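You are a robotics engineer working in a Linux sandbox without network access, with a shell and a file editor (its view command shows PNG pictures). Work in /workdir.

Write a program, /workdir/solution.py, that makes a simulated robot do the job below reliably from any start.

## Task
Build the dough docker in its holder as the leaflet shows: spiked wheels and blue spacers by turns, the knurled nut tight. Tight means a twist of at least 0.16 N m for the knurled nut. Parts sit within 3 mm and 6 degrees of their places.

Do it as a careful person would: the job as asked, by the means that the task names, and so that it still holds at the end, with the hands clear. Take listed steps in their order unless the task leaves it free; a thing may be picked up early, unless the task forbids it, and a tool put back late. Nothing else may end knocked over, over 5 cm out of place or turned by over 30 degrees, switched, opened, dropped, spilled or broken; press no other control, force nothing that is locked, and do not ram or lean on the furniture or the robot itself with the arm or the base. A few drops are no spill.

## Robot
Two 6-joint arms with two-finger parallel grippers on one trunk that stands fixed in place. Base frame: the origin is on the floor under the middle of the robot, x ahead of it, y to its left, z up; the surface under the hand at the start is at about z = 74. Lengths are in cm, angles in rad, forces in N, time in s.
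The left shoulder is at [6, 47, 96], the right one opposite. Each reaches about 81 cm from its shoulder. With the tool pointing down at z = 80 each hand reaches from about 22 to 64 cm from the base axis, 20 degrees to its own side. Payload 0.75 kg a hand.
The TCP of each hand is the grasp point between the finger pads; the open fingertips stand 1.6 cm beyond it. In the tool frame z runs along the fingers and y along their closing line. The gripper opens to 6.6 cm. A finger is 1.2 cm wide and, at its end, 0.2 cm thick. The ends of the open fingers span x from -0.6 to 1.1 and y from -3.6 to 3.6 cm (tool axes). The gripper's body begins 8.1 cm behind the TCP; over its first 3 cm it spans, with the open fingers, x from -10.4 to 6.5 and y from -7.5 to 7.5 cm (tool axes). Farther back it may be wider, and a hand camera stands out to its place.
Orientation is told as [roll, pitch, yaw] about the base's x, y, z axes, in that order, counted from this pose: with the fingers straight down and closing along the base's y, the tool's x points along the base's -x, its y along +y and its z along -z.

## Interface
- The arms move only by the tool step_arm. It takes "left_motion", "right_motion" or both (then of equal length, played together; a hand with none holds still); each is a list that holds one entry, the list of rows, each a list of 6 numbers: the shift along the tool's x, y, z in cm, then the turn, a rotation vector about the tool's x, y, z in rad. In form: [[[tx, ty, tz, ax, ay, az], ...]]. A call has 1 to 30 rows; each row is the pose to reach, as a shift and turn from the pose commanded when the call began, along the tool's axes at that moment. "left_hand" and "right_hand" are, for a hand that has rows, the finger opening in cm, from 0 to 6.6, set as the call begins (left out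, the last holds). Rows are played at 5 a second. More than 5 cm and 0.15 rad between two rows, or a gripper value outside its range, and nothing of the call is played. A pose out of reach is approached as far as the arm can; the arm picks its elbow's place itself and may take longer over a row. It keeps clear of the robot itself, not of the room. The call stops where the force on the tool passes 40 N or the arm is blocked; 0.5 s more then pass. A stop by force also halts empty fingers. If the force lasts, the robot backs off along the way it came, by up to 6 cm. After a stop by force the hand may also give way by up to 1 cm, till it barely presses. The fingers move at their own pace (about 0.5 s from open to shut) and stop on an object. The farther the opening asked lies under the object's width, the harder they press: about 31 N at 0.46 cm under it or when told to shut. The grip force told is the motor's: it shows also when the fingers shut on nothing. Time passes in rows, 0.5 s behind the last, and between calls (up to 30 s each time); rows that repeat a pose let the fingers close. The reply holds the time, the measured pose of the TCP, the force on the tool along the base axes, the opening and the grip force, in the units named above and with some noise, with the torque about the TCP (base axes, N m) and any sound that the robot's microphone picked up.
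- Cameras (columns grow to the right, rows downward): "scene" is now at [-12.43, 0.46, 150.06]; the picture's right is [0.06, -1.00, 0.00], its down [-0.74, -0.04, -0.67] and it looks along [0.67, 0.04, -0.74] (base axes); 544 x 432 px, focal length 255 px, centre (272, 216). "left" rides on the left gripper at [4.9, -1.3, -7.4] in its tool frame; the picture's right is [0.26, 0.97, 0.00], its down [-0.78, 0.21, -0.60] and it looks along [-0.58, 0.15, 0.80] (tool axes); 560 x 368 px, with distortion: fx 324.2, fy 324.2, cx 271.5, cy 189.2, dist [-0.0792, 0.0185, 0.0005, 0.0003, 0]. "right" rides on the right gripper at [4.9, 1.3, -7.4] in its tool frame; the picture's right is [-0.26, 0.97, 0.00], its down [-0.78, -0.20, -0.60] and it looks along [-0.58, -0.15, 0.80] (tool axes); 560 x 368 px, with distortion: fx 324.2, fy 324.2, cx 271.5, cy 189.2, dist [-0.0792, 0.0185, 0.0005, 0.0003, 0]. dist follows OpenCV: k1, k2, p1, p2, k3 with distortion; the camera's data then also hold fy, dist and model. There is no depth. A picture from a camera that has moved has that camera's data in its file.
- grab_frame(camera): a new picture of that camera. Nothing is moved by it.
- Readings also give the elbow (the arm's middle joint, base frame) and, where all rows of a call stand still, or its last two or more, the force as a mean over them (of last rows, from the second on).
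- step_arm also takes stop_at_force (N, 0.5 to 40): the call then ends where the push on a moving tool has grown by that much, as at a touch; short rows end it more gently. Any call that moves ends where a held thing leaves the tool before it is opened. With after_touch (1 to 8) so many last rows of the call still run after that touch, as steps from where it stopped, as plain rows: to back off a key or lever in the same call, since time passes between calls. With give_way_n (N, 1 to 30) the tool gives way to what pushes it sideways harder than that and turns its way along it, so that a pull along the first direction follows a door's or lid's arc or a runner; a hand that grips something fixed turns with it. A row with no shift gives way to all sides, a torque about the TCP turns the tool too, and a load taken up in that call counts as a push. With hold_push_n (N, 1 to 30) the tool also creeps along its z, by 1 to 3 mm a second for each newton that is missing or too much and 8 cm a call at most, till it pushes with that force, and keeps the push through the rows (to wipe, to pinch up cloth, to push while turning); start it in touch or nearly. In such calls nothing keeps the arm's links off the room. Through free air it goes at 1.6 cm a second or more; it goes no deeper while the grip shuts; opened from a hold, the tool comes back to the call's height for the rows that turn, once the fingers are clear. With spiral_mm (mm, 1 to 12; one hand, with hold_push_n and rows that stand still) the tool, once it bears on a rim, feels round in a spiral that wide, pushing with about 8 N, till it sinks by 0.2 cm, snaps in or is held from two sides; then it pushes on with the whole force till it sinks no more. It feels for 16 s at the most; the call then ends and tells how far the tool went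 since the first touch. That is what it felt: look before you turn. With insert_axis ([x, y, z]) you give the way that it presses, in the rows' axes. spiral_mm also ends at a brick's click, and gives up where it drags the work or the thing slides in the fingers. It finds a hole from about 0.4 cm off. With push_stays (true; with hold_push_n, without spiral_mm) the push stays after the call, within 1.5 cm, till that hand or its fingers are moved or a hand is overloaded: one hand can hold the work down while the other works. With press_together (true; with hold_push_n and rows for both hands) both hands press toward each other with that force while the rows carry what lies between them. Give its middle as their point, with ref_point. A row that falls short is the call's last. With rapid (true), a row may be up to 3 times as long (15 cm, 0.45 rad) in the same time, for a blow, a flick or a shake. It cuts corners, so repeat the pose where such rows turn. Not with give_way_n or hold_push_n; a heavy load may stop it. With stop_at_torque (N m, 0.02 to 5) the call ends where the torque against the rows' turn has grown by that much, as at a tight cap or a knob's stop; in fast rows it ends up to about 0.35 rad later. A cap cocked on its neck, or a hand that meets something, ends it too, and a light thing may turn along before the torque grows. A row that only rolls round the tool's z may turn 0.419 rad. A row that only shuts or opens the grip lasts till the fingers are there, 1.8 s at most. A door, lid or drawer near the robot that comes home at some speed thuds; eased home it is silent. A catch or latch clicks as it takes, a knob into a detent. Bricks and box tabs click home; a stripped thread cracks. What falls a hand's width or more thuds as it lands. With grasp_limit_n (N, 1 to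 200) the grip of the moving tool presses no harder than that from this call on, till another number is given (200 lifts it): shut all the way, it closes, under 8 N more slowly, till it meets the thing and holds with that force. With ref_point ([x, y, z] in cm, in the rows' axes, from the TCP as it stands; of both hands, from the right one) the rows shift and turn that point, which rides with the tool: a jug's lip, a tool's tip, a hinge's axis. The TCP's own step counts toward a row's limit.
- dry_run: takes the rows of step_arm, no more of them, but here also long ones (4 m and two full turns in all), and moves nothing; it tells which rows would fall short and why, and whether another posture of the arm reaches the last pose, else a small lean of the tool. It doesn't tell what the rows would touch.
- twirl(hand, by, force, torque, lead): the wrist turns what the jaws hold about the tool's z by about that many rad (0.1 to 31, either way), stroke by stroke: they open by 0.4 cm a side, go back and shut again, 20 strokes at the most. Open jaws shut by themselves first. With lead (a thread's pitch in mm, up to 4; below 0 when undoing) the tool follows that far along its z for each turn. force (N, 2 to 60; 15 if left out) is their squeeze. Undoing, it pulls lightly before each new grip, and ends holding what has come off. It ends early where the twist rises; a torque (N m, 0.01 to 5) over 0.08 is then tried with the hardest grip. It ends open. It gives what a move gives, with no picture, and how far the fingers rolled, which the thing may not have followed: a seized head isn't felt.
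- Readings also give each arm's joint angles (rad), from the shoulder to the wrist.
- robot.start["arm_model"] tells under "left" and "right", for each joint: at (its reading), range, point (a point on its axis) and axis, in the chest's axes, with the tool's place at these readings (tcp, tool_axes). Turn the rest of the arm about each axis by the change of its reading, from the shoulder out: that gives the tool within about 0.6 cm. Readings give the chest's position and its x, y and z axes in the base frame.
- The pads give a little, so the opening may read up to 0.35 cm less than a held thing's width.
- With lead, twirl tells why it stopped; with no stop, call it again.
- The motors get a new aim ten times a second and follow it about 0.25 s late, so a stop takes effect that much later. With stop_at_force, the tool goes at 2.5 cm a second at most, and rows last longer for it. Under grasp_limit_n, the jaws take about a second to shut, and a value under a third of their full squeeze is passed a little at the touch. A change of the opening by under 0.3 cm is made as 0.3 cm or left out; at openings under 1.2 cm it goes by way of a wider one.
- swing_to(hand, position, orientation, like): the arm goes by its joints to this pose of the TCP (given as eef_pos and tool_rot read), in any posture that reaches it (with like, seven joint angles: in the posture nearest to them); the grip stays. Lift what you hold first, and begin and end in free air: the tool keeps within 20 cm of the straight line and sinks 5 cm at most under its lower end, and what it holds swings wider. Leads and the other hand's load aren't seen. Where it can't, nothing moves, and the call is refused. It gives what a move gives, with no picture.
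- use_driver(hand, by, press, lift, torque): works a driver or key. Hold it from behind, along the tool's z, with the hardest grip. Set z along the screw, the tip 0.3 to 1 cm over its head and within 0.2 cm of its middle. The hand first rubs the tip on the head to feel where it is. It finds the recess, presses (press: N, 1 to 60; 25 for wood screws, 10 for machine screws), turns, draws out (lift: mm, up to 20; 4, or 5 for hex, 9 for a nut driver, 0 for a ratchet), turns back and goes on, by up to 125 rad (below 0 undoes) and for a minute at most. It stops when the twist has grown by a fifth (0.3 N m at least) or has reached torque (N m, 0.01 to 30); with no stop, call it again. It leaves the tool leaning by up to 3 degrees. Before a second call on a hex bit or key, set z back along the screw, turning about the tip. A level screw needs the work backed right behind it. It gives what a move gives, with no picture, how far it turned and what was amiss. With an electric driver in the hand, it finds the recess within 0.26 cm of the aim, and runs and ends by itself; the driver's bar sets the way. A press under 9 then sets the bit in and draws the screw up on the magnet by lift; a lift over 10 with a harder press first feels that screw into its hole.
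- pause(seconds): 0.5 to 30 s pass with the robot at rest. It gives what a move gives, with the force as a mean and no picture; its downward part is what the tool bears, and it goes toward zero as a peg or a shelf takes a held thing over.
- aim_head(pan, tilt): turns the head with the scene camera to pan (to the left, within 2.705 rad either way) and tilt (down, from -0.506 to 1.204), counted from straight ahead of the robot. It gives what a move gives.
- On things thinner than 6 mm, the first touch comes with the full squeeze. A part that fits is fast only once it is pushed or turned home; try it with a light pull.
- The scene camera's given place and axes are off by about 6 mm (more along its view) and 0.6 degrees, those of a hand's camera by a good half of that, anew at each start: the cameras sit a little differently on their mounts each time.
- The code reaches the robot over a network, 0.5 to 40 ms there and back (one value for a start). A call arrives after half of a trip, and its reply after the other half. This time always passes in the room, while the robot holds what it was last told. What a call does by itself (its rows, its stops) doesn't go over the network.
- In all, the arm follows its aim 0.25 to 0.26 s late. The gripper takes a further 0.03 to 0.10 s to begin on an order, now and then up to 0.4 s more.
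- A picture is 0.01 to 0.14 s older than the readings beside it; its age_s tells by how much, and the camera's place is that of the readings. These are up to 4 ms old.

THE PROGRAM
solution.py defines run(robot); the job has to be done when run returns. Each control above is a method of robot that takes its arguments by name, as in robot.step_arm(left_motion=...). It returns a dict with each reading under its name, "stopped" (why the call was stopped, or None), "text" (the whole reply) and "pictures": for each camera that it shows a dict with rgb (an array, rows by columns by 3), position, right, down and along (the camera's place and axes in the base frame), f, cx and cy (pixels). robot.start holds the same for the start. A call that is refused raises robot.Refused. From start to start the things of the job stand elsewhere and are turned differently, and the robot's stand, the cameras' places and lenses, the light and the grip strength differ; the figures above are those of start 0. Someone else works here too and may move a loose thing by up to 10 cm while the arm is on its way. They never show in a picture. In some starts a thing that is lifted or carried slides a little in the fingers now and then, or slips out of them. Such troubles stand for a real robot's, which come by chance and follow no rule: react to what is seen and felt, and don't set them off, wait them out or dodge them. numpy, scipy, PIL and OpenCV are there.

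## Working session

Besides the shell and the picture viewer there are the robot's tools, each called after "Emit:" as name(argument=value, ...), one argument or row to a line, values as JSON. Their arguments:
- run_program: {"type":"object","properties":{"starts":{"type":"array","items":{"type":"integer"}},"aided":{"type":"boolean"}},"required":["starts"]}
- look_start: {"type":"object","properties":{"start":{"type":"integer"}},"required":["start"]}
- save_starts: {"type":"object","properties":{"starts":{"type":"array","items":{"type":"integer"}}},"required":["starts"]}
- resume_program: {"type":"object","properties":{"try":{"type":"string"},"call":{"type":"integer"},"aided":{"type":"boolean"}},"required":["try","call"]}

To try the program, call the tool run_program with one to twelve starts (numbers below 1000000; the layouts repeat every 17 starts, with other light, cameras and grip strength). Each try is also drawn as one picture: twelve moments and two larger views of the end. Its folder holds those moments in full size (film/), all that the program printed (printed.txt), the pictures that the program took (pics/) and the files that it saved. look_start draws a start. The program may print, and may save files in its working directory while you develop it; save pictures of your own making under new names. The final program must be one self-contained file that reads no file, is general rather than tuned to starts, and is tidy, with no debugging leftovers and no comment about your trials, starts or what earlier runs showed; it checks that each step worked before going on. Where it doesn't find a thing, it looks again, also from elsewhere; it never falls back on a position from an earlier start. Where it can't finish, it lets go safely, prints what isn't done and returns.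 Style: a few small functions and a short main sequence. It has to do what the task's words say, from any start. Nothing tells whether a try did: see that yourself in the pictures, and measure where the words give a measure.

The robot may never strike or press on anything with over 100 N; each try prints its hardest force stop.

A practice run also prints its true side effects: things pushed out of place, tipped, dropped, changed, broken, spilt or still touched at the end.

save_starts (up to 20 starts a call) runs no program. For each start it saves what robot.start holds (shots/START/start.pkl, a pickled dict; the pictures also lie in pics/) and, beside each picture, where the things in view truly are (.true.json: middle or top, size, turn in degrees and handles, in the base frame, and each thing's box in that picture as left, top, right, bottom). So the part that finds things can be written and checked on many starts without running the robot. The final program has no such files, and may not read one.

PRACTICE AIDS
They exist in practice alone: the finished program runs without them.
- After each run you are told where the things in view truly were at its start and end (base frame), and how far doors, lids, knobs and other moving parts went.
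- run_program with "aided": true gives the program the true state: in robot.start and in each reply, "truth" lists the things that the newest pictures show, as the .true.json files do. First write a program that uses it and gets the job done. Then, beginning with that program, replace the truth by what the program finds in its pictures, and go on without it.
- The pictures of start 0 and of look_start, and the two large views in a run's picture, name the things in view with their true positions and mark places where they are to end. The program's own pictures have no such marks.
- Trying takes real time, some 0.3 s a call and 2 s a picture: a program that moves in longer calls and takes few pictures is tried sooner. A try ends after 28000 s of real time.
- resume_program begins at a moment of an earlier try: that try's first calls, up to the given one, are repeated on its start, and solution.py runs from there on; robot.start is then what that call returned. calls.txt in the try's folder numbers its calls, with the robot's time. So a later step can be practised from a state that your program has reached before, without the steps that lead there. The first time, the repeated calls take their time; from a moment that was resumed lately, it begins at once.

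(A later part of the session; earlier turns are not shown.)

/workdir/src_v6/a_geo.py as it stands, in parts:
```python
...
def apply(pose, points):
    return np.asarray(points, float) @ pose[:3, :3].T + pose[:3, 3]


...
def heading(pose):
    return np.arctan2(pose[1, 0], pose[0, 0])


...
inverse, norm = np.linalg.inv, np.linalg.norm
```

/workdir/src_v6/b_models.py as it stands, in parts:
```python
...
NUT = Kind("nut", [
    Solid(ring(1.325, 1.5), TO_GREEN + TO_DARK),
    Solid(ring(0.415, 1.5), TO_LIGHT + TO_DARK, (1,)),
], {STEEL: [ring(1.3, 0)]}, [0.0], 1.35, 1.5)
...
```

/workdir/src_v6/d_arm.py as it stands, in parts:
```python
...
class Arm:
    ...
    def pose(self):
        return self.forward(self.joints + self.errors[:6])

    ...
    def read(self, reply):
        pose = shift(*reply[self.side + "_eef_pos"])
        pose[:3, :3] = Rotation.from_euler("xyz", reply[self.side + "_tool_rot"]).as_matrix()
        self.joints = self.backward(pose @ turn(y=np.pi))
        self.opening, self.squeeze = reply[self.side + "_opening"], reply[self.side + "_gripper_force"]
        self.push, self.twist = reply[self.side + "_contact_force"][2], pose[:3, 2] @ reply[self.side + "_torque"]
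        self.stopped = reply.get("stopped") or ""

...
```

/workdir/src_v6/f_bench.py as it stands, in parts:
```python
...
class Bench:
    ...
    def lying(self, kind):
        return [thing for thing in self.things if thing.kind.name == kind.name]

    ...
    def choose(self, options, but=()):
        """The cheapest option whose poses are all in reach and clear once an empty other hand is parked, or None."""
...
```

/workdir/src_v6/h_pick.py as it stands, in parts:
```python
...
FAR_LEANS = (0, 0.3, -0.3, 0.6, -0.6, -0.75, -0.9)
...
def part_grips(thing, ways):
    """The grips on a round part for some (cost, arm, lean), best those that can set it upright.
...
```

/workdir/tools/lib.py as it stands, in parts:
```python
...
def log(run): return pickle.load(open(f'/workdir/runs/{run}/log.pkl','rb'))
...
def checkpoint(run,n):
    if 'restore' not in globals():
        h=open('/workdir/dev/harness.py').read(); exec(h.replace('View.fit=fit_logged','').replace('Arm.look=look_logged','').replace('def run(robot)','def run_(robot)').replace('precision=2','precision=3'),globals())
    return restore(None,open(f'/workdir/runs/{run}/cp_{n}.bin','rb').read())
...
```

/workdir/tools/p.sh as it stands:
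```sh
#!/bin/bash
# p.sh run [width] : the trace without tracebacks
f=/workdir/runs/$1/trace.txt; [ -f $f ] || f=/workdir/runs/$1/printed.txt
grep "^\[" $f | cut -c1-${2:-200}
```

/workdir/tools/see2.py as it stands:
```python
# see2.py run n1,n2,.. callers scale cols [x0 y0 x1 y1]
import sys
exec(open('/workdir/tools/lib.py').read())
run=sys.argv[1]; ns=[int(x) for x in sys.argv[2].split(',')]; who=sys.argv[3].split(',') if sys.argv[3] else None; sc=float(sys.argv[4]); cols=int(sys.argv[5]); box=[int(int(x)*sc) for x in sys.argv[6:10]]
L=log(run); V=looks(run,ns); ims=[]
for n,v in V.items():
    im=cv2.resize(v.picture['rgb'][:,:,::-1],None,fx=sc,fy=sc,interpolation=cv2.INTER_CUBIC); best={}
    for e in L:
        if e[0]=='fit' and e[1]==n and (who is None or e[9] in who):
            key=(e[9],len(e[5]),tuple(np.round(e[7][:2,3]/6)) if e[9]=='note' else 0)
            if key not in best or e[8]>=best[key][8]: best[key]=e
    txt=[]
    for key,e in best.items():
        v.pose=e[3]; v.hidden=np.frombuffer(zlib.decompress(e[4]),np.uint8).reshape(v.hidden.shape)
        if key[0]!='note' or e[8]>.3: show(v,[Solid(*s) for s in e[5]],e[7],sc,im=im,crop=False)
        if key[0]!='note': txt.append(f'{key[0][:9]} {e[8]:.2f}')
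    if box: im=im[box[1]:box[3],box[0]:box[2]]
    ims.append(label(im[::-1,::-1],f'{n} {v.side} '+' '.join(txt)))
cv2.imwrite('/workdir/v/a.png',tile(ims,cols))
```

View /workdir/v/a.png

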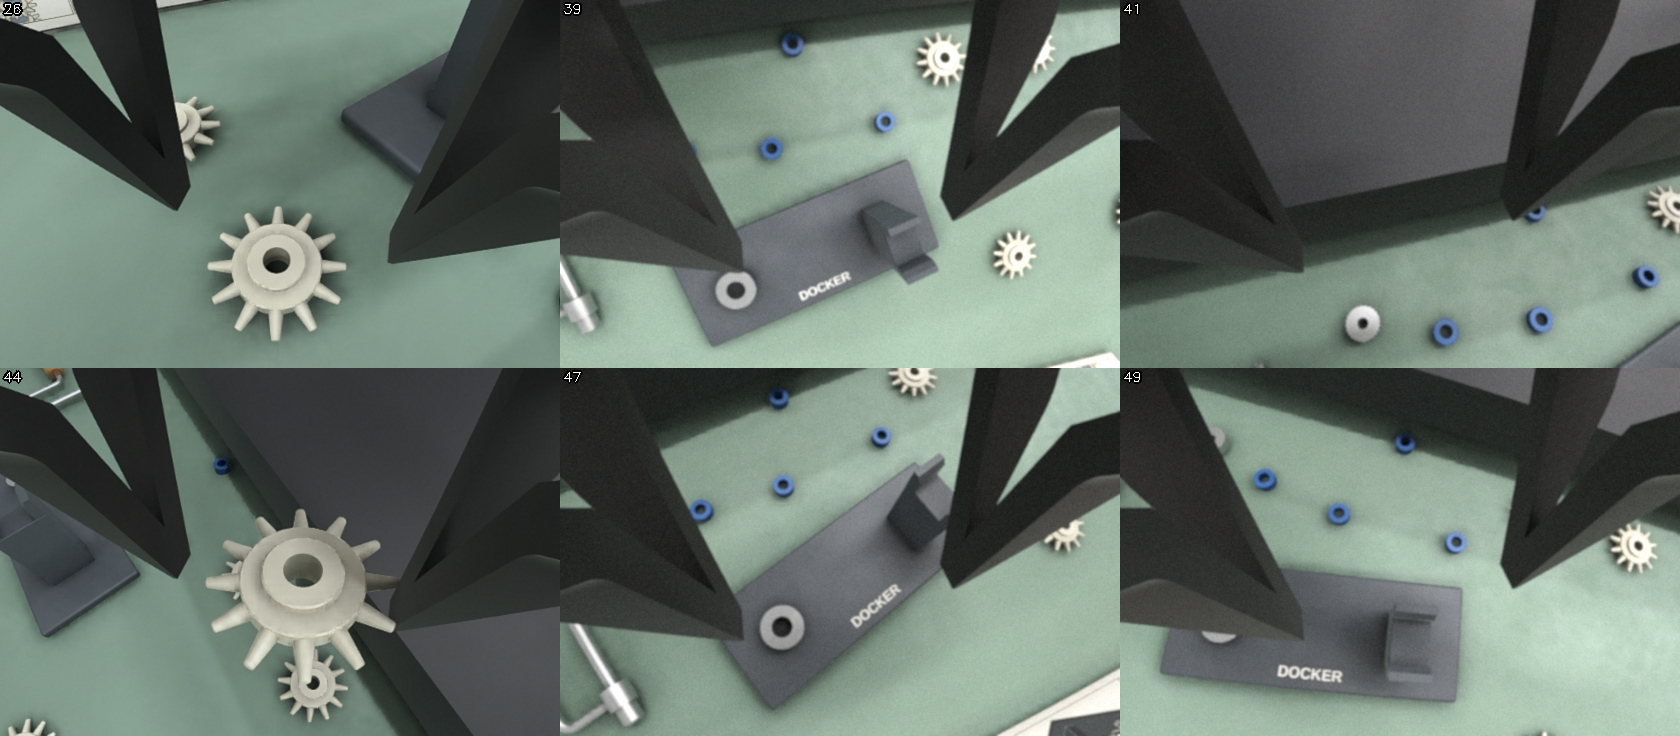

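```bash
cd /workdir && cat > tools/t43.py <<'E'
exec(open('/workdir/tools/lib.py').read())
rows=[]
for run in sorted(glob.glob('/workdir/runs/04[012]_*')+glob.glob('/workdir/runs/038_*')):
    run=run.split('/')[-1]
    for e in log(run):
        if e[0]=='call' and e[2]=='step_arm':
            for a in ('left','right'):
                if abs(e[3].get(a+'_hand',0)-4.85)<.01 and e[4][a+'_gripper_force']>5:
                    R=Rotation.from_euler('xyz',e[4][a+'_tool_rot']).as_matrix(); rows.append((np.arccos(R[2,2]),e[4][a+'_opening'],e[4][a+'_gripper_force'],run,e[1]))
A=np.array([r[:3] for r in rows])
for lo,hi in ((0,.12),(.12,.3),(.3,.55),(.55,1.2)):
    k=(A[:,0]>=lo)&(A[:,0]<hi); print(lo,hi,k.sum(),np.sort(A[k,1])[:12],np.median(A[k,1]))
print([r for r in sorted(rows,key=lambda r:r[1])[:10]]); print([r for r in rows if r[3]=='042_start35'][:2])
E
python3 tools/t43.py; for s in 39; do bash tools/p.sh 042_start$s 220 | grep -vE "land|learn_from|settle|locate_holder|calibrate|sink|way_up" | awk -F'[][ ]' '$2>=200 && $2<=225 || $2>=370 && $2<=480'; done
```

```text
0 0.12 20 [5.29 5.29 5.29 5.3  5.3  5.31 5.31 5.32 5.33 5.33 5.33 5.33] 5.33
0.12 0.3 12 [5.24 5.33 5.33 5.33 5.34 5.35 5.35 5.35 5.36 5.36 5.36 5.37] 5.35
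0.3 0.55 127 [5.31 5.33 5.33 5.33 5.33 5.33 5.33 5.33 5.33 5.33 5.33 5.33] 5.35
0.55 1.2 5 [5.26 5.33 5.36 5.38 5.38] 5.36
[(np.float64(0.2101149151560916), 5.24, 18.7, '042_start41', 384), (np.float64(0.687156021354584), 5.26, 19.0, '042_start50', 520), (np.float64(0.010295597359824762), 5.29, 25.3, '040_start13', 37), (np.float64(0.007280105402132161), 5.29, 25.6, '040_start13', 55), (np.float64(0.050009198687036134), 5.29, 17.9, '040_start14', 51), (np.float64(0.05992781299724182), 5.3, 26.0, '040_start8', 51), (np.float64(0.02549467910647236), 5.3, 18.4, '042_start46', 32), (np.float64(0.023706164015581444), 5.31, 31.7, '040_start15', 37), (np.float64(0.4450355600867556), 5.31, 20.4, '042_start45', 523), (np.float64(0.024758206452103908), 5.31, 31.6, '042_start49', 52)]
[(np.float64(0.01972283870079247), 5.35, 13.7, '042_start35', 33), (np.float64(0.4270890026610912), 5.38, 16.5, '042_start35', 298)]
[203 344s]   shut_on 5.6 5.35 20.8
[207 349s] INJECT wheel 3 [38.48 11.07 96.09]
[210 352s]   lies ([41.3, 7.8, 80.5], -127.0, 0) holder ([42.5, 0.4, 79.4], -81.0, 0)
[210 352s] SETBACK something slipped out of the left hand @ attempt>thread_part>guide_down>slip_on>aim_at_tip>sight_tip>slide>follow>play>play
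[214 362s]   search True {'spacer': 3, 'wheel': 4, 'nut': 1}
[216 366s] SETBACK the wheel is not where it was @ attempt>thread_part>fetch>pick>measure
[220 376s]   search True {'spacer': 3, 'wheel': 4, 'nut': 1}
[222 380s]   measure left lean 0.44 wheel 0 {14: 0.99} [37.66 26.92 74.03] moved 0.5 true ([38.6, 26.7, 74.7], 173.0, 0)
[376 586s]   tops_stack True ([41.4, 7.8, 86.5], 45.0, 0) ([42.7, -1.0, 83.2], -81.0, 0)
[376 586s] == mark put on wheel 4
[379 598s]   measure right lean -0.75 spacer 0 {2: 0.97, 14: 0.27} [35.33  5.95 73.9 ] moved 0.3 true ([35.6, 5.7, 74.5], -10.0, 0)
[379 598s] SETBACK no part is to be had that is needed now @ attempt>thread_part>fetch>move_part
[383 610s]   search True {'wheel': 2, 'spacer': 1, 'nut': 1}
[385 617s]   measure left lean -0.75 spacer 0 {2: 1.0, 14: 0.42} [35.28  6.07 73.91] moved 0.2 true ([35.6, 5.7, 74.5], -10.0, 0)
[392 625s]   shut_on 2.0 1.78 21.0
[401 638s]   !! step_arm None ["left hand out of reach, approached as far as the arm can: row 4 (row 4: the arm would meet the robot's body; short by 1.3 cm and 0.0 rad)"]
[401 638s]   put_down [30.14  7.19]
[403 641s]   measure left lean 0.48 spacer 0 {2: 0.91, 14: 0.91} [29.94  7.08 73.94] moved 0.2 true ([30.6, 6.9, 74.5], 6.0, 0)
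[410 649s]   shut_on 2.0 1.81 21.1
[415 656s]   find_tip [40.62  8.07 91.24] off [-0.35 -0.05  0.04] score 0.58
[415 656s]   aim_at_tip left 0.68 {2: 0.9} [-0.27  0.07  1.89] ([37.7, 10.8, 95.0], 16.0, 2) ([42.7, -1.0, 83.2], -81.0, 0)
[427 667s]   find_tip [40.61  8.08 91.18] off [-0.36 -0.04 -0.02] score 0.62
[427 667s]   aim_at_tip left 0.64 {2: 0.86} [-0.26  0.08  1.89] ([37.2, 10.6, 94.5], 16.0, 1) ([42.7, -1.0, 83.2], -81.0, 0)
[441 682s]   tops_stack True ([41.6, 7.8, 87.6], 18.0, 1) ([42.8, -1.1, 83.2], -82.0, 1)
[441 682s] == mark put on spacer 4
[443 686s]   measure left lean 0.44 wheel 0 {14: 0.99, 2: 0.11} [30.9  15.87 74.02] moved 0.1 true ([31.6, 15.7, 74.7], 150.0, 180)
[451 695s]   shut_on 5.6 5.35 20.5
[456 702s]   find_tip [40.98  8.08 91.28] off [ 0.01 -0.04  0.08] score 0.62
[456 702s]   aim_at_tip left 0.45 {14: 0.72} [-0.15  0.01  1.87] ([37.5, 10.5, 95.0], -165.0, 180) ([42.8, -1.1, 83.2], -82.0, 1)
[468 715s]   tops_stack True ([41.3, 7.8, 88.8], -166.0, 180) ([42.7, -1.1, 83.2], -81.0, 0)
[468 715s] == mark put on wheel 5
[468 715s] SETBACK no part is to be had that is needed now @ attempt>fit_nut>seat>seat_nut>fetch>move_part
[472 726s]   search True {'wheel': 1, 'nut': 1}
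[472 726s] SETBACK no part is to be had that is needed now @ attempt>fit_nut>seat>seat_nut>fetch>move_part
[476 735s]   search True {'wheel': 1, 'nut': 1}
[478 741s]   measure left lean 0.22 nut 0 {3: 0.54, 2: 0.97, 14: 0.07} [35.84 -1.21 73.95] moved 0.0 true ([36.4, -1.4, 74.7], 136.0, 0)
[478 741s] SETBACK no part is to be had that is needed now @ attempt>fit_nut>seat>seat_nut>fetch>move_part
```

```bash
cd /workdir && python3 - <<'E'
exec(open('/workdir/tools/lib.py').read())
run='042_start39'
for f in sorted(glob.glob(f'runs/{run}/cp_*.bin'),key=lambda f:int(f.split('_')[-1][:-4])):
    n=int(f.split('_')[-1][:-4]); b=checkpoint(run,n); print(n,[(t.kind.name,t.pose[:3,3].round(1).tolist()) for t in b.things])
t=b.lying(NUT)[0]; print(apply(inverse(b.holder.pose),t.pose[:3,3]))
b.things=[t]
for arm in b.arms:
  for lean in FAR_LEANS+(0.45,.65):
    o=b.choose(part_grips(t,[(0,arm,lean)]),[t]); print(arm.side,lean,o and (round(o.cost,2),np.degrees(heading(o.poses[1])).round()))
E
for s in 34 50 36 37 41 45 46 49; do echo "=== $s"; bash tools/p.sh 042_start$s 200 | grep -E "SETBACK|INJECT|lies|plan |!!|search False" ; done
```

```text
20 [('wheel', [29.4, 25.2, 74.0]), ('wheel', [34.3, 37.2, 74.0]), ('wheel', [38.4, 12.4, 74.0]), ('wheel', [46.3, 23.5, 74.0]), ('frame', [34.8, -33.1, 74.0]), ('wheel', [28.1, 11.0, 74.0]), ('spacer', [20.9, 7.3, 74.0]), ('spacer', [37.2, -13.8, 74.0]), ('spacer', [36.5, 5.9, 74.0]), ('spacer', [27.7, -10.1, 74.0]), ('nut', [36.2, -1.2, 74.0])]
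75 [('wheel', [29.4, 25.2, 74.0]), ('wheel', [34.3, 37.2, 74.0]), ('wheel', [46.3, 23.5, 74.0]), ('spacer', [37.2, -13.8, 74.0]), ('wheel', [36.0, 19.0, 74.0]), ('frame', [34.6, -33.2, 74.0]), ('wheel', [28.0, 11.0, 74.0]), ('spacer', [27.6, -10.1, 74.0]), ('spacer', [20.8, 7.3, 74.0]), ('spacer', [35.1, 5.9, 74.0]), ('nut', [35.9, -1.2, 74.0])]
93 [('wheel', [46.3, 23.5, 74.0]), ('spacer', [37.2, -13.8, 74.0]), ('wheel', [28.9, 24.9, 74.0]), ('wheel', [36.3, 18.7, 74.0]), ('wheel', [33.5, 36.9, 74.0]), ('frame', [34.8, -33.5, 74.0]), ('wheel', [28.0, 11.0, 74.0]), ('spacer', [27.6, -10.1, 74.0]), ('spacer', [20.7, 7.3, 74.0]), ('spacer', [35.1, 5.9, 74.0]), ('nut', [35.9, -1.2, 74.0])]
118 [('wheel', [46.3, 23.5, 74.0]), ('spacer', [37.2, -13.8, 74.0]), ('wheel', [28.9, 24.9, 74.0]), ('wheel', [36.3, 18.7, 74.0]), ('wheel', [33.5, 36.9, 74.0]), ('wheel', [28.0, 11.0, 74.0]), ('spacer', [27.6, -10.1, 74.0]), ('spacer', [20.7, 7.3, 74.0]), ('spacer', [35.1, 5.9, 74.0]), ('nut', [35.9, -1.2, 74.0])]
136 [('wheel', [46.3, 23.5, 74.0]), ('spacer', [37.2, -13.8, 74.0]), ('wheel', [28.9, 24.9, 74.0]), ('wheel', [36.3, 18.7, 74.0]), ('wheel', [33.5, 36.9, 74.0]), ('wheel', [28.0, 11.0, 74.0]), ('spacer', [27.6, -10.1, 74.0]), ('spacer', [20.7, 7.3, 74.0]), ('spacer', [35.1, 5.9, 74.0]), ('nut', [35.9, -1.2, 74.0])]
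163 [('spacer', [37.2, -13.8, 74.0]), ('wheel', [28.9, 24.9, 74.0]), ('wheel', [33.5, 36.9, 74.0]), ('wheel', [28.0, 11.0, 74.0]), ('spacer', [27.6, -10.1, 74.0]), ('spacer', [20.7, 7.3, 74.0]), ('spacer', [35.1, 5.9, 74.0]), ('nut', [35.9, -1.2, 74.0]), ('wheel', [36.1, 18.9, 74.0])]
193 [('spacer', [37.2, -13.8, 74.0]), ('wheel', [28.9, 24.9, 74.0]), ('wheel', [33.5, 36.9, 74.0]), ('wheel', [28.0, 11.0, 74.0]), ('spacer', [27.6, -10.1, 74.0]), ('spacer', [35.1, 5.9, 74.0]), ('nut', [35.9, -1.2, 74.0]), ('wheel', [36.1, 18.9, 74.0])]
246 [('spacer', [37.2, -13.8, 74.0]), ('wheel', [38.4, -0.3, 75.0]), ('wheel', [33.6, 37.1, 74.0]), ('spacer', [27.6, -10.1, 74.0]), ('spacer', [35.1, 5.9, 74.0]), ('nut', [36.0, -1.2, 74.0]), ('wheel', [30.9, 15.9, 74.0])]
275 [('spacer', [37.2, -13.8, 74.0]), ('wheel', [38.4, -0.3, 75.0]), ('wheel', [33.6, 37.1, 74.0]), ('spacer', [35.1, 5.9, 74.0]), ('nut', [36.0, -1.2, 74.0]), ('wheel', [30.9, 15.9, 74.0])]
322 [('spacer', [37.2, -13.8, 74.0]), ('wheel', [38.4, -0.3, 75.0]), ('wheel', [33.6, 37.0, 74.0]), ('spacer', [35.0, 6.0, 74.0]), ('nut', [35.9, -1.1, 74.0])]
350 [('wheel', [38.4, -0.3, 75.0]), ('wheel', [33.6, 37.0, 74.0]), ('spacer', [35.0, 6.0, 74.0]), ('nut', [35.9, -1.1, 74.0])]
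376 [('wheel', [38.4, -0.3, 75.0]), ('spacer', [35.0, 6.0, 74.0]), ('nut', [35.9, -1.1, 74.0])]
441 [('wheel', [38.4, -0.3, 75.0]), ('nut', [35.9, -1.1, 74.0]), ('wheel', [30.9, 16.0, 74.0])]
468 [('wheel', [38.4, -0.3, 75.0]), ('nut', [35.9, -1.1, 74.0])]
[ 0.8   -6.484 -0.001]
left 0 None
left 0.3 (np.float64(2.19), np.float64(14.0))
left -0.3 (np.float64(1.51), np.float64(-166.0))
left 0.6 None
left -0.6 (np.float64(1.6), np.float64(-166.0))
left -0.75 (np.float64(1.67), np.float64(-166.0))
left -0.9 (np.float64(1.74), np.float64(-166.0))
left 0.45 None
left 0.65 None
right 0 None
right 0.3 (np.float64(1.49), np.float64(14.0))
right -0.3 (np.float64(1.37), np.float64(-166.0))
right 0.6 None
right -0.6 (np.float64(1.59), np.float64(-166.0))
right -0.75 (np.float64(1.72), np.float64(-166.0))
right -0.9 (np.float64(1.83), np.float64(-166.0))
right 0.45 None
right 0.65 None
=== 34
[0 0s] plan {9: 1, 4: 2, 8: 3, 10: 1}
[53 121s]   !! step_arm stopped in row 5 (left hand): the held thing left the tool; the commanded pose is now the measured one []
[210 329s] INJECT spacer 4 [44.55 18.37 96.28]
[213 332s]   lies ([44.9, -8.0, 74.5], 65.0, 0) holder ([50.4, 10.5, 79.4], -74.0, 0)
[213 332s] SETBACK something slipped out of the left hand @ attempt>thread_part>guide_down>slip_on>aim_at_tip>sight_tip>slide>follow>play>play
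[338 577s]   search False {'spacer': 2, 'nut': 1, 'wheel': 3}
[486 750s] SETBACK no part is to be had that is needed now @ attempt>thread_part>fetch>move_part
[622 1013s]   search False {'nut': 1, 'wheel': 1}
[629 1022s] SETBACK no part is to be had that is needed now @ attempt>thread_part>fetch>move_part
[750 1221s]   search False {'wheel': 1, 'nut': 1}
[757 1228s] SETBACK no part is to be had that is needed now @ attempt>thread_part>fetch>move_part
[891 1516s]   search False {'nut': 1, 'wheel': 1}
[897 1520s] SETBACK no part is to be had that is needed now @ attempt>thread_part>fetch>move_part
[1016 1767s]   search False {'nut': 1, 'wheel': 1}
[1023 1777s] SETBACK no part is to be had that is needed now @ attempt>thread_part>fetch>move_part
[1150 2040s]   search False {'wheel': 1, 'nut': 1}
[1156 2044s] SETBACK no part is to be had that is needed now @ attempt>thread_part>fetch>move_part
[1279 2264s]   search False {'nut': 1, 'wheel': 1}
[1286 2272s] SETBACK no part is to be had that is needed now @ attempt>thread_part>fetch>move_part
=== 50
[0 0s] plan {9: 3, 8: 0, 1: 2, 10: 3}
[24 65s] SETBACK the wheel is not where it was @ attempt>set_frame>bring_holder>move_part>pick>measure
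[147 284s] INJECT wheel 1 [42.96 11.97 96.04]
[150 287s]   lies ([42.7, 11.7, 76.1], 84.0, 15) holder ([43.2, 0.7, 79.4], -71.0, 0)
[150 287s] SETBACK something slipped out of the left hand @ attempt>thread_part>guide_down>slip_on>aim_at_tip>sight_tip>slide>follow>play>play
[226 390s]   !! step_arm stopped in row 14 (left hand): the held thing left the tool; the commanded pose is now the measured one []
[227 391s] SETBACK something slipped out of the left hand @ attempt>thread_part>guide_down>slip_on>aim_at_tip>sight_tip>travel>follow>play>play
[356 632s]   search False {'wheel': 3, 'spacer': 3, 'nut': 1}
[547 884s] INJECT spacer 8 [38.32 -8.95 80.44]
[550 887s]   lies ([38.7, -9.2, 74.5], 100.0, 0) holder ([43.2, 0.7, 79.4], -71.0, 0)
[550 887s] SETBACK something slipped out of the right hand @ attempt>thread_part>fetch>pick>slide>follow>play>play
[595 953s] INJECT wheel 9 [39.27  9.92 94.6 ]
[598 956s]   lies ([40.8, 7.8, 87.6], 114.0, 0) holder ([43.2, 0.7, 79.4], -71.0, 0)
[598 956s] SETBACK something slipped out of the left hand @ attempt>thread_part>guide_down>slip_on>slide>follow>play>play
[726 1198s]   search False {'nut': 1}
[732 1205s] SETBACK no part is to be had that is needed now @ attempt>thread_part>fetch>move_part
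[853 1405s]   search False {'nut': 1}
[860 1412s] SETBACK no part is to be had that is needed now @ attempt>thread_part>fetch>move_part
[996 1682s]   search False {'nut': 1}
[1002 1688s] SETBACK no part is to be had that is needed now @ attempt>thread_part>fetch>move_part
[1033 1757s] SETBACK the wheel is not where it was @ attempt>thread_part>fetch>pick>measure
[1154 2024s]   search False {'nut': 1}
[1160 2028s] SETBACK no part is to be had that is needed now @ attempt>thread_part>fetch>move_part
[1280 2266s]   search False {'nut': 1}
[1286 2271s] SETBACK no part is to be had that is needed now @ attempt>thread_part>fetch>move_part
=== 36
[0 0s] plan {2: 3, 1: 3, 7: 1, 0: 0}
[40 81s] INJECT frame 0 [ 38.2  -27.18  79.96]
[43 84s]   lies ([38.2, -26.0, 75.3], -73.0, 88) holder ([38.0, 1.0, 79.4], -90.0, 0)
[43 84s] SETBACK something slipped out of the right hand @ attempt>set_frame>pick>slide>follow>play>play
[92 178s] SETBACK the frame is not to be seen over the holder @ attempt>set_frame>insert>sight_frame
[113 222s] SETBACK the frame is not to be seen over the holder @ attempt>set_frame>insert>sight_frame
[152 293s] SETBACK the frame is not to be seen over the holder @ attempt>set_frame>insert>sight_frame
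[191 363s] INJECT wheel 1 [37.24 10.45 94.87]
[194 366s]   lies ([35.4, 20.7, 74.7], 63.0, 0) holder ([38.0, 1.0, 79.4], -90.0, 0)
[194 366s] SETBACK something slipped out of the left hand @ attempt>thread_part>guide_down>slip_on>slide>follow>play>play
[244 439s] INJECT spacer 2 [38.65  9.38 94.21]
[247 442s]   lies ([38.0, 8.5, 80.5], -46.0, 0) holder ([38.0, 1.0, 79.4], -90.0, 0)
[247 442s] SETBACK something slipped out of the left hand @ attempt>thread_part>guide_down>slip_on>slide>follow>play>play
[358 634s]   search False {'nut': 2, 'wheel': 4, 'spacer': 3}
[479 786s] INJECT wheel 7 [43.57 11.03 94.8 ]
[482 789s]   lies ([45.3, 16.6, 74.7], 104.0, 180) holder ([38.0, 1.0, 79.4], -90.0, 0)
[482 789s] SETBACK something slipped out of the left hand @ attempt>thread_part>guide_down>slip_on>aim_at_tip>sight_tip>travel>follow>play>play
[655 1070s]   !! step_arm stopped in row 20 (left hand): the torque grew by the amount asked; the commanded pose is now the measured one []
=== 37
[0 0s] plan {6: 2, 2: 2, 7: 0}
[182 316s] INJECT spacer 2 [43.45 14.72 96.32]
[185 319s]   lies ([37.4, 10.3, 74.5], 39.0, 0) holder ([48.2, 6.0, 79.4], -76.0, 0)
[185 319s] SETBACK something slipped out of the left hand @ attempt>thread_part>guide_down>slip_on>aim_at_tip>sight_tip>slide>follow>play>play
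[343 507s] INJECT spacer 6 [43.66  9.41 96.59]
[346 510s]   lies ([43.8, 9.1, 75.7], -121.0, 0) holder ([48.2, 6.0, 79.4], -76.0, 0)
[346 510s] SETBACK something slipped out of the left hand @ attempt>thread_part>guide_down>slip_on>aim_at_tip>sight_tip>slide>follow>play>play
[389 567s] INJECT wheel 7 [35.51  6.85 77.76]
[392 569s]   lies ([34.1, 8.2, 74.7], -87.0, 0) holder ([48.2, 6.0, 79.4], -76.0, 0)
[392 569s] SETBACK something slipped out of the left hand @ attempt>thread_part>fetch>pick>slide>follow>play>play
[485 685s] SETBACK the fingers did not get hold @ attempt>thread_part>fetch>pick>take>shut_on
[609 900s]   !! step_arm stopped in row 21 (left hand): the torque grew by the amount asked; the commanded pose is now the measured one []
=== 41
[0 0s] plan {10: 0, 4: 1, 3: 2}
[126 199s] SETBACK the wheel is not where it was @ attempt>thread_part>fetch>pick>measure
[145 233s] INJECT wheel 3 [39.91  8.21 96.02]
[148 235s]   lies ([44.8, 6.5, 79.3], 60.0, 0) holder ([44.3, -0.9, 79.4], -94.0, 0)
[148 235s] SETBACK something slipped out of the left hand @ attempt>thread_part>guide_down>slip_on>aim_at_tip>sight_tip>slide>follow>play>play
[192 303s] INJECT spacer 4 [ 48.07  12.2  104.68]
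[195 306s]   lies ([48.2, 11.0, 75.7], -124.0, 0) holder ([44.3, -0.9, 79.4], -94.0, 0)
[195 306s] SETBACK something slipped out of the left hand @ attempt>thread_part>guide_down>slip_on>aim_at_tip>sight_tip>travel>follow>play>play
[355 517s] SETBACK the fingers did not get hold @ attempt>thread_part>fetch>pick>take>shut_on
[369 544s] SETBACK the fingers did not get hold @ attempt>thread_part>fetch>pick>take>shut_on
[414 613s] INJECT nut 10 [30.76  1.55 77.66]
[417 616s]   lies ([30.1, 1.0, 74.7], 18.0, 0) holder ([44.3, -0.9, 79.4], -94.0, 0)
[417 616s] SETBACK something slipped out of the left hand @ attempt>fit_nut>seat>seat_nut>fetch>pick>slide>follow>play>play
[501 779s]   !! step_arm stopped in row 18 (left hand): the torque grew by the amount asked; the commanded pose is now the measured one []
=== 45
[0 0s] plan {2: 0, 5: 1, 7: 3}
[54 118s] SETBACK the fingers did not get hold @ attempt>set_frame>bring_holder>move_part>pick>take>shut_on
[182 334s] INJECT spacer 2 [28.54  4.43 80.42]
[185 337s]   lies ([26.8, 3.4, 74.5], -88.0, 0) holder ([42.1, 16.5, 79.4], 106.0, 0)
[185 337s] SETBACK something slipped out of the left hand @ attempt>thread_part>fetch>pick>slide>follow>play>play
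[285 465s] INJECT wheel 5 [37.17 15.95 93.23]
[288 468s]   lies ([44.2, 9.2, 80.5], 170.0, 0) holder ([42.1, 16.5, 79.4], 106.0, 0)
[288 468s] SETBACK something slipped out of the left hand @ attempt>thread_part>guide_down>slip_on>aim_at_tip>sight_tip>travel>follow>play>play
[359 559s] INJECT wheel 7 [42.23 10.96 94.63]
[362 562s]   lies ([44.2, 9.3, 81.7], 166.0, 0) holder ([42.1, 16.5, 79.4], 106.0, 0)
[362 562s] SETBACK something slipped out of the left hand @ attempt>thread_part>guide_down>slip_on>slide>follow>play>play
[507 822s]   search False {'nut': 1, 'wheel': 1, 'spacer': 1}
[538 863s] SETBACK the wheel did not slide down the axle @ attempt>thread_part>guide_down
[728 1163s]   !! step_arm stopped in row 19 (left hand): the torque grew by the amount asked; the commanded pose is now the measured one []
=== 46
[0 0s] plan {7: 1, 6: 2, 10: 1}
[324 507s] INJECT spacer 6 [42.26  9.14 95.25]
[327 510s]   lies ([42.2, 7.7, 75.7], -85.0, 180) holder ([43.5, -1.1, 79.4], -60.0, 0)
[327 510s] SETBACK something slipped out of the left hand @ attempt>thread_part>guide_down>slip_on>aim_at_tip>sight_tip>slide>follow>play>play
[374 578s] INJECT wheel 7 [37.75 18.34 85.05]
[377 581s]   lies ([36.8, 18.0, 74.9], 1.0, 168) holder ([43.5, -1.1, 79.4], -60.0, 0)
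[377 581s] SETBACK something slipped out of the left hand @ attempt>thread_part>guide_down>slip_on>aim_at_tip>sight_tip>travel>follow>play>play
[502 818s]   search False {'spacer': 1, 'wheel': 1, 'nut': 1}
[570 894s] SETBACK no part is to be had that is needed now @ attempt>thread_part>fetch>move_part
[615 964s] INJECT nut 10 [ 35.5  -13.15  85.52]
[618 967s]   lies ([25.6, -3.4, 74.7], -67.0, 0) holder ([43.5, -1.1, 79.4], -60.0, 0)
[618 967s] SETBACK something slipped out of the right hand @ attempt>fit_nut>seat>seat_nut>slip_on>aim_at_tip>sight_tip>travel>follow>play>play
[718 1149s]   !! step_arm stopped in row 20 (left hand): the torque grew by the amount asked; the commanded pose is now the measured one []
=== 49
[0 0s] plan {9: 2, 10: 0, 5: 1}
[71 138s]   !! step_arm stopped in row 11 (right hand): the held thing left the tool; the commanded pose is now the measured one []
[277 457s] INJECT wheel 5 [36.85 10.43 95.48]
[280 460s]   lies ([37.4, 12.3, 74.9], 150.0, 12) holder ([37.1, -3.0, 79.4], -103.0, 0)
[280 460s] SETBACK something slipped out of the left hand @ attempt>thread_part>guide_down>slip_on>aim_at_tip>sight_tip>travel>follow>play>play
[375 591s] SETBACK the wheel did not slide down the axle @ attempt>thread_part>guide_down
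[438 679s] INJECT wheel 9 [36.6   6.39 95.49]
[441 682s]   lies ([38.8, 4.3, 81.7], -91.0, 0) holder ([37.1, -3.0, 79.4], -103.0, 0)
[441 682s] SETBACK something slipped out of the left hand @ attempt>thread_part>guide_down>slip_on>aim_at_tip>sight_tip>slide>follow>play>play
[486 750s] INJECT nut 10 [ 22.6  -23.75  80.  ]
[489 753s]   lies ([21.4, -23.9, 74.7], -101.0, 0) holder ([37.1, -3.0, 79.4], -103.0, 0)
[489 753s] SETBACK something slipped out of the right hand @ attempt>fit_nut>seat>seat_nut>fetch>pick>slide>follow>play>play
[583 930s]   !! step_arm stopped in row 20 (left hand): the torque grew by the amount asked; the commanded pose is now the measured one []
```

```bash
cd /workdir && cat > tools/t44.py <<'E'
# all real slips: where the hand was, where the thing ended
exec(open('/workdir/tools/lib.py').read())
for run in sorted(glob.glob('/workdir/runs/03[5-9]_*')+glob.glob('/workdir/runs/04*_*')):
    run=run.split('/')[-1]
    try: L=[e for e in log(run) if e[0]=='call']
    except Exception: continue
    for i,e in enumerate(L):
        if 'held thing left' in (e[4].get('stopped') or ''):
            a='left' if 'left_motion' in e[3] else 'right'; w=L[i-1][4][a+'_opening']
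            if abs(w-3.55)<.15: continue
            j=i
            while j>0 and not (a+'_hand' in L[j][3] and L[j][3][a+'_hand']<5): j-=1
            print(run,e[1],a,'width',w,'F',L[i-1][4][a+'_gripper_force'],'at',e[4][a+'_eef_pos'],'t since grip',round(e[4]['clock']-L[j][4]['clock'],1),'from',L[j][4][a+'_eef_pos'],e[4]['stopped'][8:18],len(e[3][a+'_motion'][0]))
E
python3 tools/t44.py; grep -h "side effects" -r runs/042_start50/printed.txt | head -2; python3 tools/calls.py 2>&1 | head -3; cat tools/calls.py
```

```text
038_start0 430 left width 2.59 F 24.4 at [49.11, 17.16, 92.18] t since grip 2.1 from [49.81, 18.38, 92.15] in row 4 ( 15
038_start12 447 left width 2.6 F 22.4 at [40.96, 6.01, 92.16] t since grip 1.7 from [41.44, 6.67, 92.11] in row 4 ( 15
038_start13 301 right width 1.84 F 32.9 at [28.2, 1.71, 99.38] t since grip 3.2 from [24.69, 3.9, 75.74] in row 6 ( 9
038_start15 33 right width 1.87 F 33.3 at [33.19, -18.8, 81.97] t since grip 4.0 from [30.62, -7.23, 75.41] in row 5 ( 6
038_start3 162 left width 5.35 F 20.8 at [45.55, 25.97, 86.72] t since grip 3.4 from [45.16, 37.2, 75.72] in row 6 ( 13
040_start14 127 right width 3.02 F 8.4 at [42.77, 5.56, 78.46] t since grip 4.9 from [42.42, 0.65, 77.02] in row 4 ( 14
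Traceback (most recent call last):
  File "/workdir/tools/calls.py", line 2, in <module>
    r,a,b=sys.argv[1],int(sys.argv[2]),int(sys.argv[3])
exec(open('/workdir/tools/lib.py').read())
r,a,b=sys.argv[1],int(sys.argv[2]),int(sys.argv[3])
for e in log(r):
    if e[0]=='call' and a<=e[1]<=b:
        k,q=e[3],e[4]
        side='left' if 'left_motion' in k or k.get('camera')=='left' or k.get('hand')=='left' else 'right'
        rows=k.get(side+'_motion')
        print(e[1],e[2],side,round(q.get('clock',0),1),{x:y for x,y in k.items() if 'motion' not in x and x!='insert_axis'},(len(rows[0]),np.array(rows[0][-1])) if rows else '')
        if rows or e[2]!='grab_frame': print('      ',q[side+'_eef_pos'],q[side+'_joint angles'],q[side+'_contact_force'],q[side+'_torque'],q[side+'_opening'],(q.get('stopped') or '')[:80])Traceback (most recent call last):
  File "/workdir/tools/t44.py", line 9, in <module>
    a='left' if 'left_motion' in e[3] else 'right'; w=L[i-1][4][a+'_opening']
                                                      ~~~~~~~~~^^^^^^^^^^^^^^
KeyError: 'left_opening'
```

```bash
cd /workdir && sed -i "s/w=L\[i-1\]\[4\]\[a+'_opening'\]/P=next(x for x in L[i-1::-1] if a+'_opening' in x[4]); w=P[4][a+'_opening']/; s/L\[i-1\]\[4\]\[a+'_gripper_force'\]/P[4][a+'_gripper_force']/" tools/t44.py && python3 tools/t44.py;  python3 tools/calls.py 042_start50 222 228 | cut -c1-220; python3 - <<'E'
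exec(open('/workdir/tools/lib.py').read())
for e in log('042_start50'):
    if e[0]=='call' and 222<=e[1]<=234 and 'truth' in e[4]: print(e[1],[(t['centre'],t['tilt']) for t in e[4]['truth'] if 'spiked' in t['name']])
E
```

```text
038_start0 430 left width 2.59 F 24.4 at [49.11, 17.16, 92.18] t since grip 2.1 from [49.81, 18.38, 92.15] in row 4 ( 15
038_start12 447 left width 2.6 F 22.4 at [40.96, 6.01, 92.16] t since grip 1.7 from [41.44, 6.67, 92.11] in row 4 ( 15
038_start13 301 right width 1.84 F 32.9 at [28.2, 1.71, 99.38] t since grip 3.2 from [24.69, 3.9, 75.74] in row 6 ( 9
038_start15 33 right width 1.87 F 33.3 at [33.19, -18.8, 81.97] t since grip 4.0 from [30.62, -7.23, 75.41] in row 5 ( 6
038_start3 162 left width 5.35 F 20.8 at [45.55, 25.97, 86.72] t since grip 3.4 from [45.16, 37.2, 75.72] in row 6 ( 13
040_start14 127 right width 3.02 F 8.4 at [42.77, 5.56, 78.46] t since grip 4.9 from [42.42, 0.65, 77.02] in row 4 ( 14
040_start15 165 left width 5.36 F 32.1 at [39.9, 5.67, 94.31] t since grip 7.1 from [52.06, 19.5, 75.61] in row 4 ( 4
040_start18 53 right width 3.13 F 16.5 at [38.56, -4.26, 78.57] t since grip 7.8 from [40.35, -11.91, 77.07] in row 3 ( 9
040_start24 318 left width 2.55 F 32.5 at [30.16, 1.56, 80.02] t since grip 1.4 from [30.47, 1.43, 75.43] in row 5 ( 5
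041_start11 80 right width 2.6 F 24.5 at [30.52, -9.89, 81.08] t since grip 1.5 from [30.68, -9.84, 76.04] in row 5 ( 5
042_start44 68 left width 5.33 F 30.7 at [47.94, 19.06, 80.54] t since grip 3.4 from [39.79, 12.21, 75.47] in row 3 ( 6
042_start50 226 left width 5.38 F 24.9 at [36.77, 13.41, 94.99] t since grip 4.8 from [29.77, 31.91, 75.59] in row 14  14
222 step_arm left 382.4 {} (2, array([-0.13,  0.01,  0.27, -0.  ,  0.  , -0.  ]))
       [29.8, 31.92, 75.57] [0.737, 0.504, 0.0, 2.105, -0.304, 0.937, -0.459] [-1.0, -0.3, 12.3] [-0.05, 0.37, 0.01] 6.59 
223 step_arm left 383.3 {} (2, array([ 0.16,  0.11, -0.67, -0.01, -0.01, -0.  ]))
       [29.79, 31.92, 75.58] [0.738, 0.504, 0.0, 2.105, -0.305, 0.937, -0.459] [0.8, 0.0, 1.2] [-0.07, 0.05, 0.02] 6.59 
224 step_arm left 384.8 {'left_hand': 4.85} (4, array([-0., -0.,  0.,  0.,  0., -0.]))
       [29.77, 31.91, 75.59] [0.738, 0.504, 0.0, 2.105, -0.305, 0.939, -0.456] [0.1, 0.6, 0.4] [-0.05, 0.02, -0.02] 5.38 
225 step_arm left 386.3 {} (5, array([ 2.08, -0.07, -4.51,  0.01, -0.01,  0.  ]))
       [29.73, 31.88, 80.28] [0.738, 0.368, 0.0, 2.105, -0.276, 1.066, -0.506] [1.7, -0.9, -1.9] [0.05, -0.01, 0.01] 5.38 
226 step_arm left 389.6 {} (14, array([-11.27,   3.47, -22.57,  -0.76,   0.03,   1.57]))
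       [36.77, 13.41, 94.99] [0.981, 0.236, 0.0, 1.691, -0.414, 1.031, -1.995] [-0.5, 0.2, -1.4] [0.0, 0.05, 0.06] 4.9 stopped in row 14 (left hand): the held thing left the tool; the commanded pose 
227 step_arm left 391.1 {'left_hand': 6.6} (4, array([-0., -0.,  0.,  0.,  0., -0.]))
       [36.79, 13.41, 95.0] [0.981, 0.236, 0.0, 1.691, -0.415, 1.031, -1.995] [1.0, -1.0, 0.1] [0.02, 0.04, -0.02] 6.59 
228 step_arm left 395.9 {} (21, array([ -1.41, -28.55,  -6.35,   0.56,  -0.23,  -2.58]))
       [33.28, 41.63, 100.82] [0.161, -0.236, 0.0, 2.0, 0.045, 1.398, -0.384] [1.3, 0.7, 0.3] [0.02, -0.09, -0.03] 6.59 
222 [([28.6, 7.1, 74.7], 0), ([29.9, 32.6, 74.7], 0), ([32.7, 16.1, 74.7], 0), ([40.7, 7.7, 79.3], 0), ([42.7, 11.7, 76.1], 15)]
223 [([28.6, 7.1, 74.7], 0), ([29.9, 32.6, 74.7], 0), ([32.7, 16.1, 74.7], 0), ([40.7, 7.7, 79.3], 0), ([42.7, 11.7, 76.1], 15)]
224 [([28.6, 7.1, 74.7], 0), ([29.9, 32.6, 74.7], 0), ([32.7, 16.1, 74.7], 0), ([40.7, 7.7, 79.3], 0), ([42.7, 11.7, 76.1], 15)]
225 [([28.6, 7.1, 74.7], 0), ([29.9, 32.6, 79.4], 0), ([32.7, 16.1, 74.7], 0), ([40.7, 7.7, 79.3], 0), ([42.7, 11.7, 76.1], 15)]
226 [([28.6, 7.1, 74.7], 0), ([32.9, 13.8, 75.9], 39), ([32.8, 16.7, 74.7], 1), ([40.8, 7.8, 79.3], 0), ([42.7, 11.7, 76.1], 15)]
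227 [([28.6, 7.1, 74.7], 0), ([32.3, 13.1, 74.9], 14), ([32.7, 17.1, 74.7], 0), ([40.8, 7.8, 79.3], 0), ([42.7, 11.7, 76.1], 15)]
228 [([28.6, 7.1, 74.7], 0), ([32.3, 13.1, 74.9], 14), ([32.7, 17.1, 74.7], 0), ([40.8, 7.8, 79.3], 0), ([42.7, 11.7, 76.1], 15)]
229 [([28.6, 7.1, 74.7], 0), ([32.3, 13.1, 74.9], 14), ([32.7, 17.1, 74.7], 0), ([40.8, 7.8, 79.3], 0), ([42.7, 11.7, 76.1], 15)]
230 [([28.6, 7.1, 74.7], 0), ([32.3, 13.1, 74.9], 14), ([32.7, 17.1, 74.7], 0), ([40.8, 7.8, 79.3], 0), ([42.7, 11.7, 76.1], 15)]
231 [([28.6, 7.1, 74.7], 0), ([32.3, 13.1, 74.9], 14), ([32.7, 17.1, 74.7], 0), ([40.8, 7.8, 79.3], 0), ([42.7, 11.7, 76.1], 15)]
232 [([28.6, 7.1, 74.7], 0), ([32.3, 13.1, 74.9], 14), ([32.7, 17.1, 74.7], 0), ([40.8, 7.8, 79.3], 0), ([42.7, 11.7, 76.1], 15)]
233 [([28.6, 7.1, 74.7], 0), ([32.3, 13.1, 74.9], 14), ([32.7, 17.1, 74.7], 0), ([40.8, 7.8, 79.3], 0), ([42.7, 11.7, 76.1], 15)]
234 [([28.6, 7.1, 74.7], 0), ([32.3, 13.1, 74.9], 14), ([32.7, 17.1, 74.7], 0), ([40.8, 7.8, 79.3], 0), ([42.7, 11.7, 76.1], 15)]
```

```bash
cd /workdir && bash tools/p.sh 042_start36 260 | grep -vE "learn_from|settle|locate_holder|calibrate|way_up" | awk -F'[][ ]' '$2>=20 && $2<=186'
```

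```text
[28 62s]   search True {'wheel': 5, 'spacer': 4, 'nut': 1, 'frame': 1}
[28 62s] == mark find the things
[28 62s] == mark bring_holder
[31 68s]   measure right lean 0.01 frame 0 {8: 0.83, 2: 0.55, 14: 0.15} [ 39.   -24.99  73.98] moved 0.0 true ([38.9, -25.7, 75.3], -72.0, 88)
[38 78s]   land [-0.19 -0.08 -0.21] [-1.0, -0.1, 1.5] [(0.53, 1.5), (0.17, 1.0), (0.0, 4.7), (-0.02, 13.2)]
[39 80s]   shut_on 2.6 2.42 32.4
[40 81s] INJECT frame 0 [ 38.2  -27.18  79.96]
[43 84s]   lies ([38.2, -26.0, 75.3], -73.0, 88) holder ([38.0, 1.0, 79.4], -90.0, 0)
[43 84s] SETBACK something slipped out of the right hand @ attempt>set_frame>pick>slide>follow>play>play
[47 93s]   search True {'wheel': 5, 'spacer': 4, 'frame': 1, 'nut': 1}
[47 93s] == mark bring_holder
[50 103s]   measure right lean 0.51 frame 0 {8: 0.77, 2: 0.17, 14: 0.14} [ 38.29 -25.14  73.91] moved 0.0 true ([38.2, -26.0, 75.3], -73.0, 88)
[57 112s]   land [-0.04 -0.02 -0.17] [-1.3, -0.2, 4.7] [(0.44, 1.3), (0.13, 1.8), (0.01, 6.5), (0.0, 12.4)]
[58 114s]   shut_on 2.6 2.51 32.7
[64 127s]   find_tip [ 34.64   9.25 102.12] off [ 0.63  0.35 -0.34] score 0.65
[70 134s]   land [-0.06 -0.02  0.  ] [1.7, -1.9, -0.5] [(2.8, 0.9), (1.45, 0.8), (0.38, 0.1), (0.0, 0.6)]
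[71 136s]   shut_on 1.0 0.93 24.2
[74 140s]   hand_over 0.21 [25.87  6.64 94.18] ([25.4, 6.6, 94.1], -165.0, 2)
[74 140s] == mark hand_over
[78 156s]   sight_frame {4: 0.91, 8: 0.92} [-4.05 -3.69  9.48 -1.55  2.21 -4.49] in hand [ 0.05  0.02 -0.43 -1.13  1.58 -4.71] seat [38.65  8.79 91.35] ([33.8, 3.3, 92.5], -94.0, 3)
[80 159s]   sight_frame {4: 0.8, 8: 0.89} [-3.16  0.21  5.65 -0.06 -0.06 -0.28] in hand [ 0.06  0.01 -0.45 -1.07  1.59 -4.65] seat [38.42  8.72 91.06] ([38.0, 2.7, 88.8], -90.0, 0)
[82 162s]   sight_frame {4: 0.78, 8: 0.89} [-3.03  0.09  5.17  0.05 -0.08  0.18] in hand [ 0.07  0.01 -0.47 -1.03  1.67 -4.68] seat [38.44  8.73 90.91] ([37.9, 2.6, 88.2], -89.0, 0)
[89 174s]   is_seated False None
[92 178s] SETBACK the frame is not to be seen over the holder @ attempt>set_frame>insert>sight_frame
[96 190s]   search True {'spacer': 4, 'wheel': 5, 'nut': 1}
[96 190s] == mark bring_holder
[99 201s]   sight_frame {4: 0.91, 8: 0.72} [ -4.57  -3.15   9.62   1.1    2.85 -10.01] in hand [  0.05  -0.03  -0.38   0.75   1.58 -10.2 ] seat [38.64  8.77 91.33] ([33.1, 3.9, 92.5], -100.0, 3)
[101 204s]   sight_frame {4: 0.76, 8: 0.73} [-2.98  0.35  5.61 -0.11  0.21 -0.54] in hand [  0.06  -0.02  -0.39   0.87   1.69 -10.22] seat [38.4   8.72 90.85] ([38.1, 2.5, 88.5], -90.0, 0)
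[103 207s]   sight_frame {4: 0.74, 8: 0.75} [-2.89  0.16  4.62  0.06 -0.4  -0.14] in hand [  0.06  -0.03  -0.4    0.88   1.63 -10.2 ] seat [38.38  8.69 90.99] ([37.9, 2.5, 87.8], -89.0, 1)
[110 218s]   is_seated False None
[113 222s] SETBACK the frame is not to be seen over the holder @ attempt>set_frame>insert>sight_frame
[117 234s]   search True {'spacer': 4, 'wheel': 5, 'nut': 2}
[117 234s] == mark bring_holder
[120 245s]   sight_frame {4: 0.91, 8: 0.75} [ -4.27  -2.11   9.73   5.77   2.89 -11.9 ] in hand [  0.06  -0.08  -0.35   5.08   1.73 -11.97] seat [38.64  8.79 91.34] ([33.2, 3.8, 92.5], -102.0, 7)
[122 248s]   sight_frame {4: 0.75, 8: 0.73} [-3.11  0.24  5.43 -0.14  0.19 -0.45] in hand [  0.07  -0.09  -0.38   5.11   1.81 -11.93] seat [38.37  8.75 90.78] ([38.0, 2.7, 88.3], -90.0, 0)
[129 259s]   is_seated False None
[132 263s]   sight_frame {4: 0.81, 8: 0.58} [-2.81 -0.83  4.62 -2.63 -0.34 -0.93] in hand [  0.06  -0.05  -0.23   2.68   1.55 -13.68] seat [38.54  8.67 90.89] ([37.2, 2.4, 87.6], -91.0, 2)
[139 274s]   is_seated False None
[142 278s]   sight_frame {4: 0.72, 8: 0.58} [-2.86  0.33  4.77  0.77 -0.17 -1.02] in hand [  0.06  -0.07  -0.22   3.27   1.14 -13.89] seat [38.43  8.78 90.76] ([37.9, 2.5, 87.6], -90.0, 1)
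[149 289s]   is_seated False None
[152 293s] SETBACK the frame is not to be seen over the holder @ attempt>set_frame>insert>sight_frame
[156 306s]   search True {'spacer': 4, 'wheel': 5, 'nut': 2}
[156 306s] == mark bring_holder
[159 317s]   sight_frame {4: 0.9, 8: 0.68} [ -4.47  -1.38   9.82   9.31   3.61 -15.03] in hand [  0.07  -0.18  -0.34   9.28   2.46 -14.76] seat [38.6   8.75 91.35] ([33.0, 4.1, 92.3], -104.0, 10)
[161 320s]   sight_frame {4: 0.82, 8: 0.68} [-3.07  0.21  5.17 -0.01  0.11  0.1 ] in hand [  0.07  -0.19  -0.37   9.36   2.51 -14.66] seat [38.58  8.72 91.13] ([38.2, 2.6, 88.5], -90.0, 0)
[168 330s]   sight_frame {4: 0.94, 8: 0.6} [-0.07 -0.    0.04 -0.08 -0.75  0.  ] in hand [  0.07  -0.2   -0.36   9.17   2.01 -15.  ] seat [38.55  8.69 91.13] ([38.0, -0.3, 83.4], -90.0, 1)
[168 330s]   is_seated True None
[175 344s]   find_tip [38.72  8.73 90.99] off [ 0.22  0.19 -0.21] score 0.74
[175 344s] == mark set the frame in the holder
[177 346s]   measure left lean 0.46 wheel 0 {14: 1.0, 2: 0} [48.85 15.64 73.71] moved 0.0 true ([48.3, 15.5, 74.7], -60.0, 0)
[184 354s]   land [ 0.08 -0.14 -0.06] [-1.7, -0.7, -0.7] [(0.35, 1.6), (0.02, 2.6), (0.01, 5.8), (0.01, 11.5)]
[185 356s]   shut_on 5.6 5.34 25.5
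```

```bash
cd /workdir && python3 - <<'E'
exec(open('/workdir/tools/lib.py').read())
for e in log('042_start36'):
    if e[0]=='call' and 82<=e[1]<=92 and 'truth' in e[4]: print(e[1],e[2],e[4].get('left_contact_force'),[(t['centre'],t['yaw'],t['tilt']) for t in e[4]['truth'] if 'frame' in t['name'] or 'holder' in t['name']])
E
python3 tools/see2.py 042_start36 82,89,92,110,113,168 sight_frame 1.4 3
```

```text
82 grab_frame None [([38.0, 1.0, 79.4], -90.0, 0), ([37.9, 2.6, 88.2], -89.0, 0)]
83 step_arm [-1.7, 3.2, 0.5] [([38.0, 1.0, 79.4], -90.0, 0), ([37.7, -0.2, 86.7], -90.0, 3)]
84 step_arm [-2.7, 3.2, 0.1] [([38.0, 1.0, 79.4], -90.0, 0), ([37.7, -0.3, 86.3], -89.0, 3)]
85 step_arm [0.1, 0.5, 0.7] [([38.0, 1.0, 79.4], -90.0, 0), ([37.9, -0.7, 86.2], -90.0, 4)]
86 step_arm [1.4, -1.6, 9.1] [([38.0, 1.0, 79.4], -90.0, 0), ([37.9, -0.7, 85.1], -91.0, 3)]
87 step_arm [1.2, -3.9, 3.1] [([38.0, 1.0, 79.4], -90.0, 0), ([37.1, 0.0, 85.7], -96.0, 7)]
88 step_arm [-1.7, 5.3, 11.8] [([38.0, 1.0, 79.4], -90.0, 0), ([37.2, -0.5, 85.0], -98.0, 3)]
89 grab_frame None [([38.0, 1.0, 79.4], -90.0, 0), ([37.2, -0.5, 85.0], -98.0, 3)]
90 step_arm [0.3, 0.0, 0.3] [([38.0, 1.0, 79.4], -90.0, 0), ([36.5, -0.3, 86.6], -97.0, 2)]
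91 step_arm [3.4, -4.4, -0.3] [([38.0, 1.0, 79.4], -90.0, 0), ([36.5, 2.4, 87.9], -97.0, 2)]
92 grab_frame None [([38.0, 1.0, 79.4], -90.0, 0), ([36.5, 2.4, 87.9], -97.0, 2)]
```

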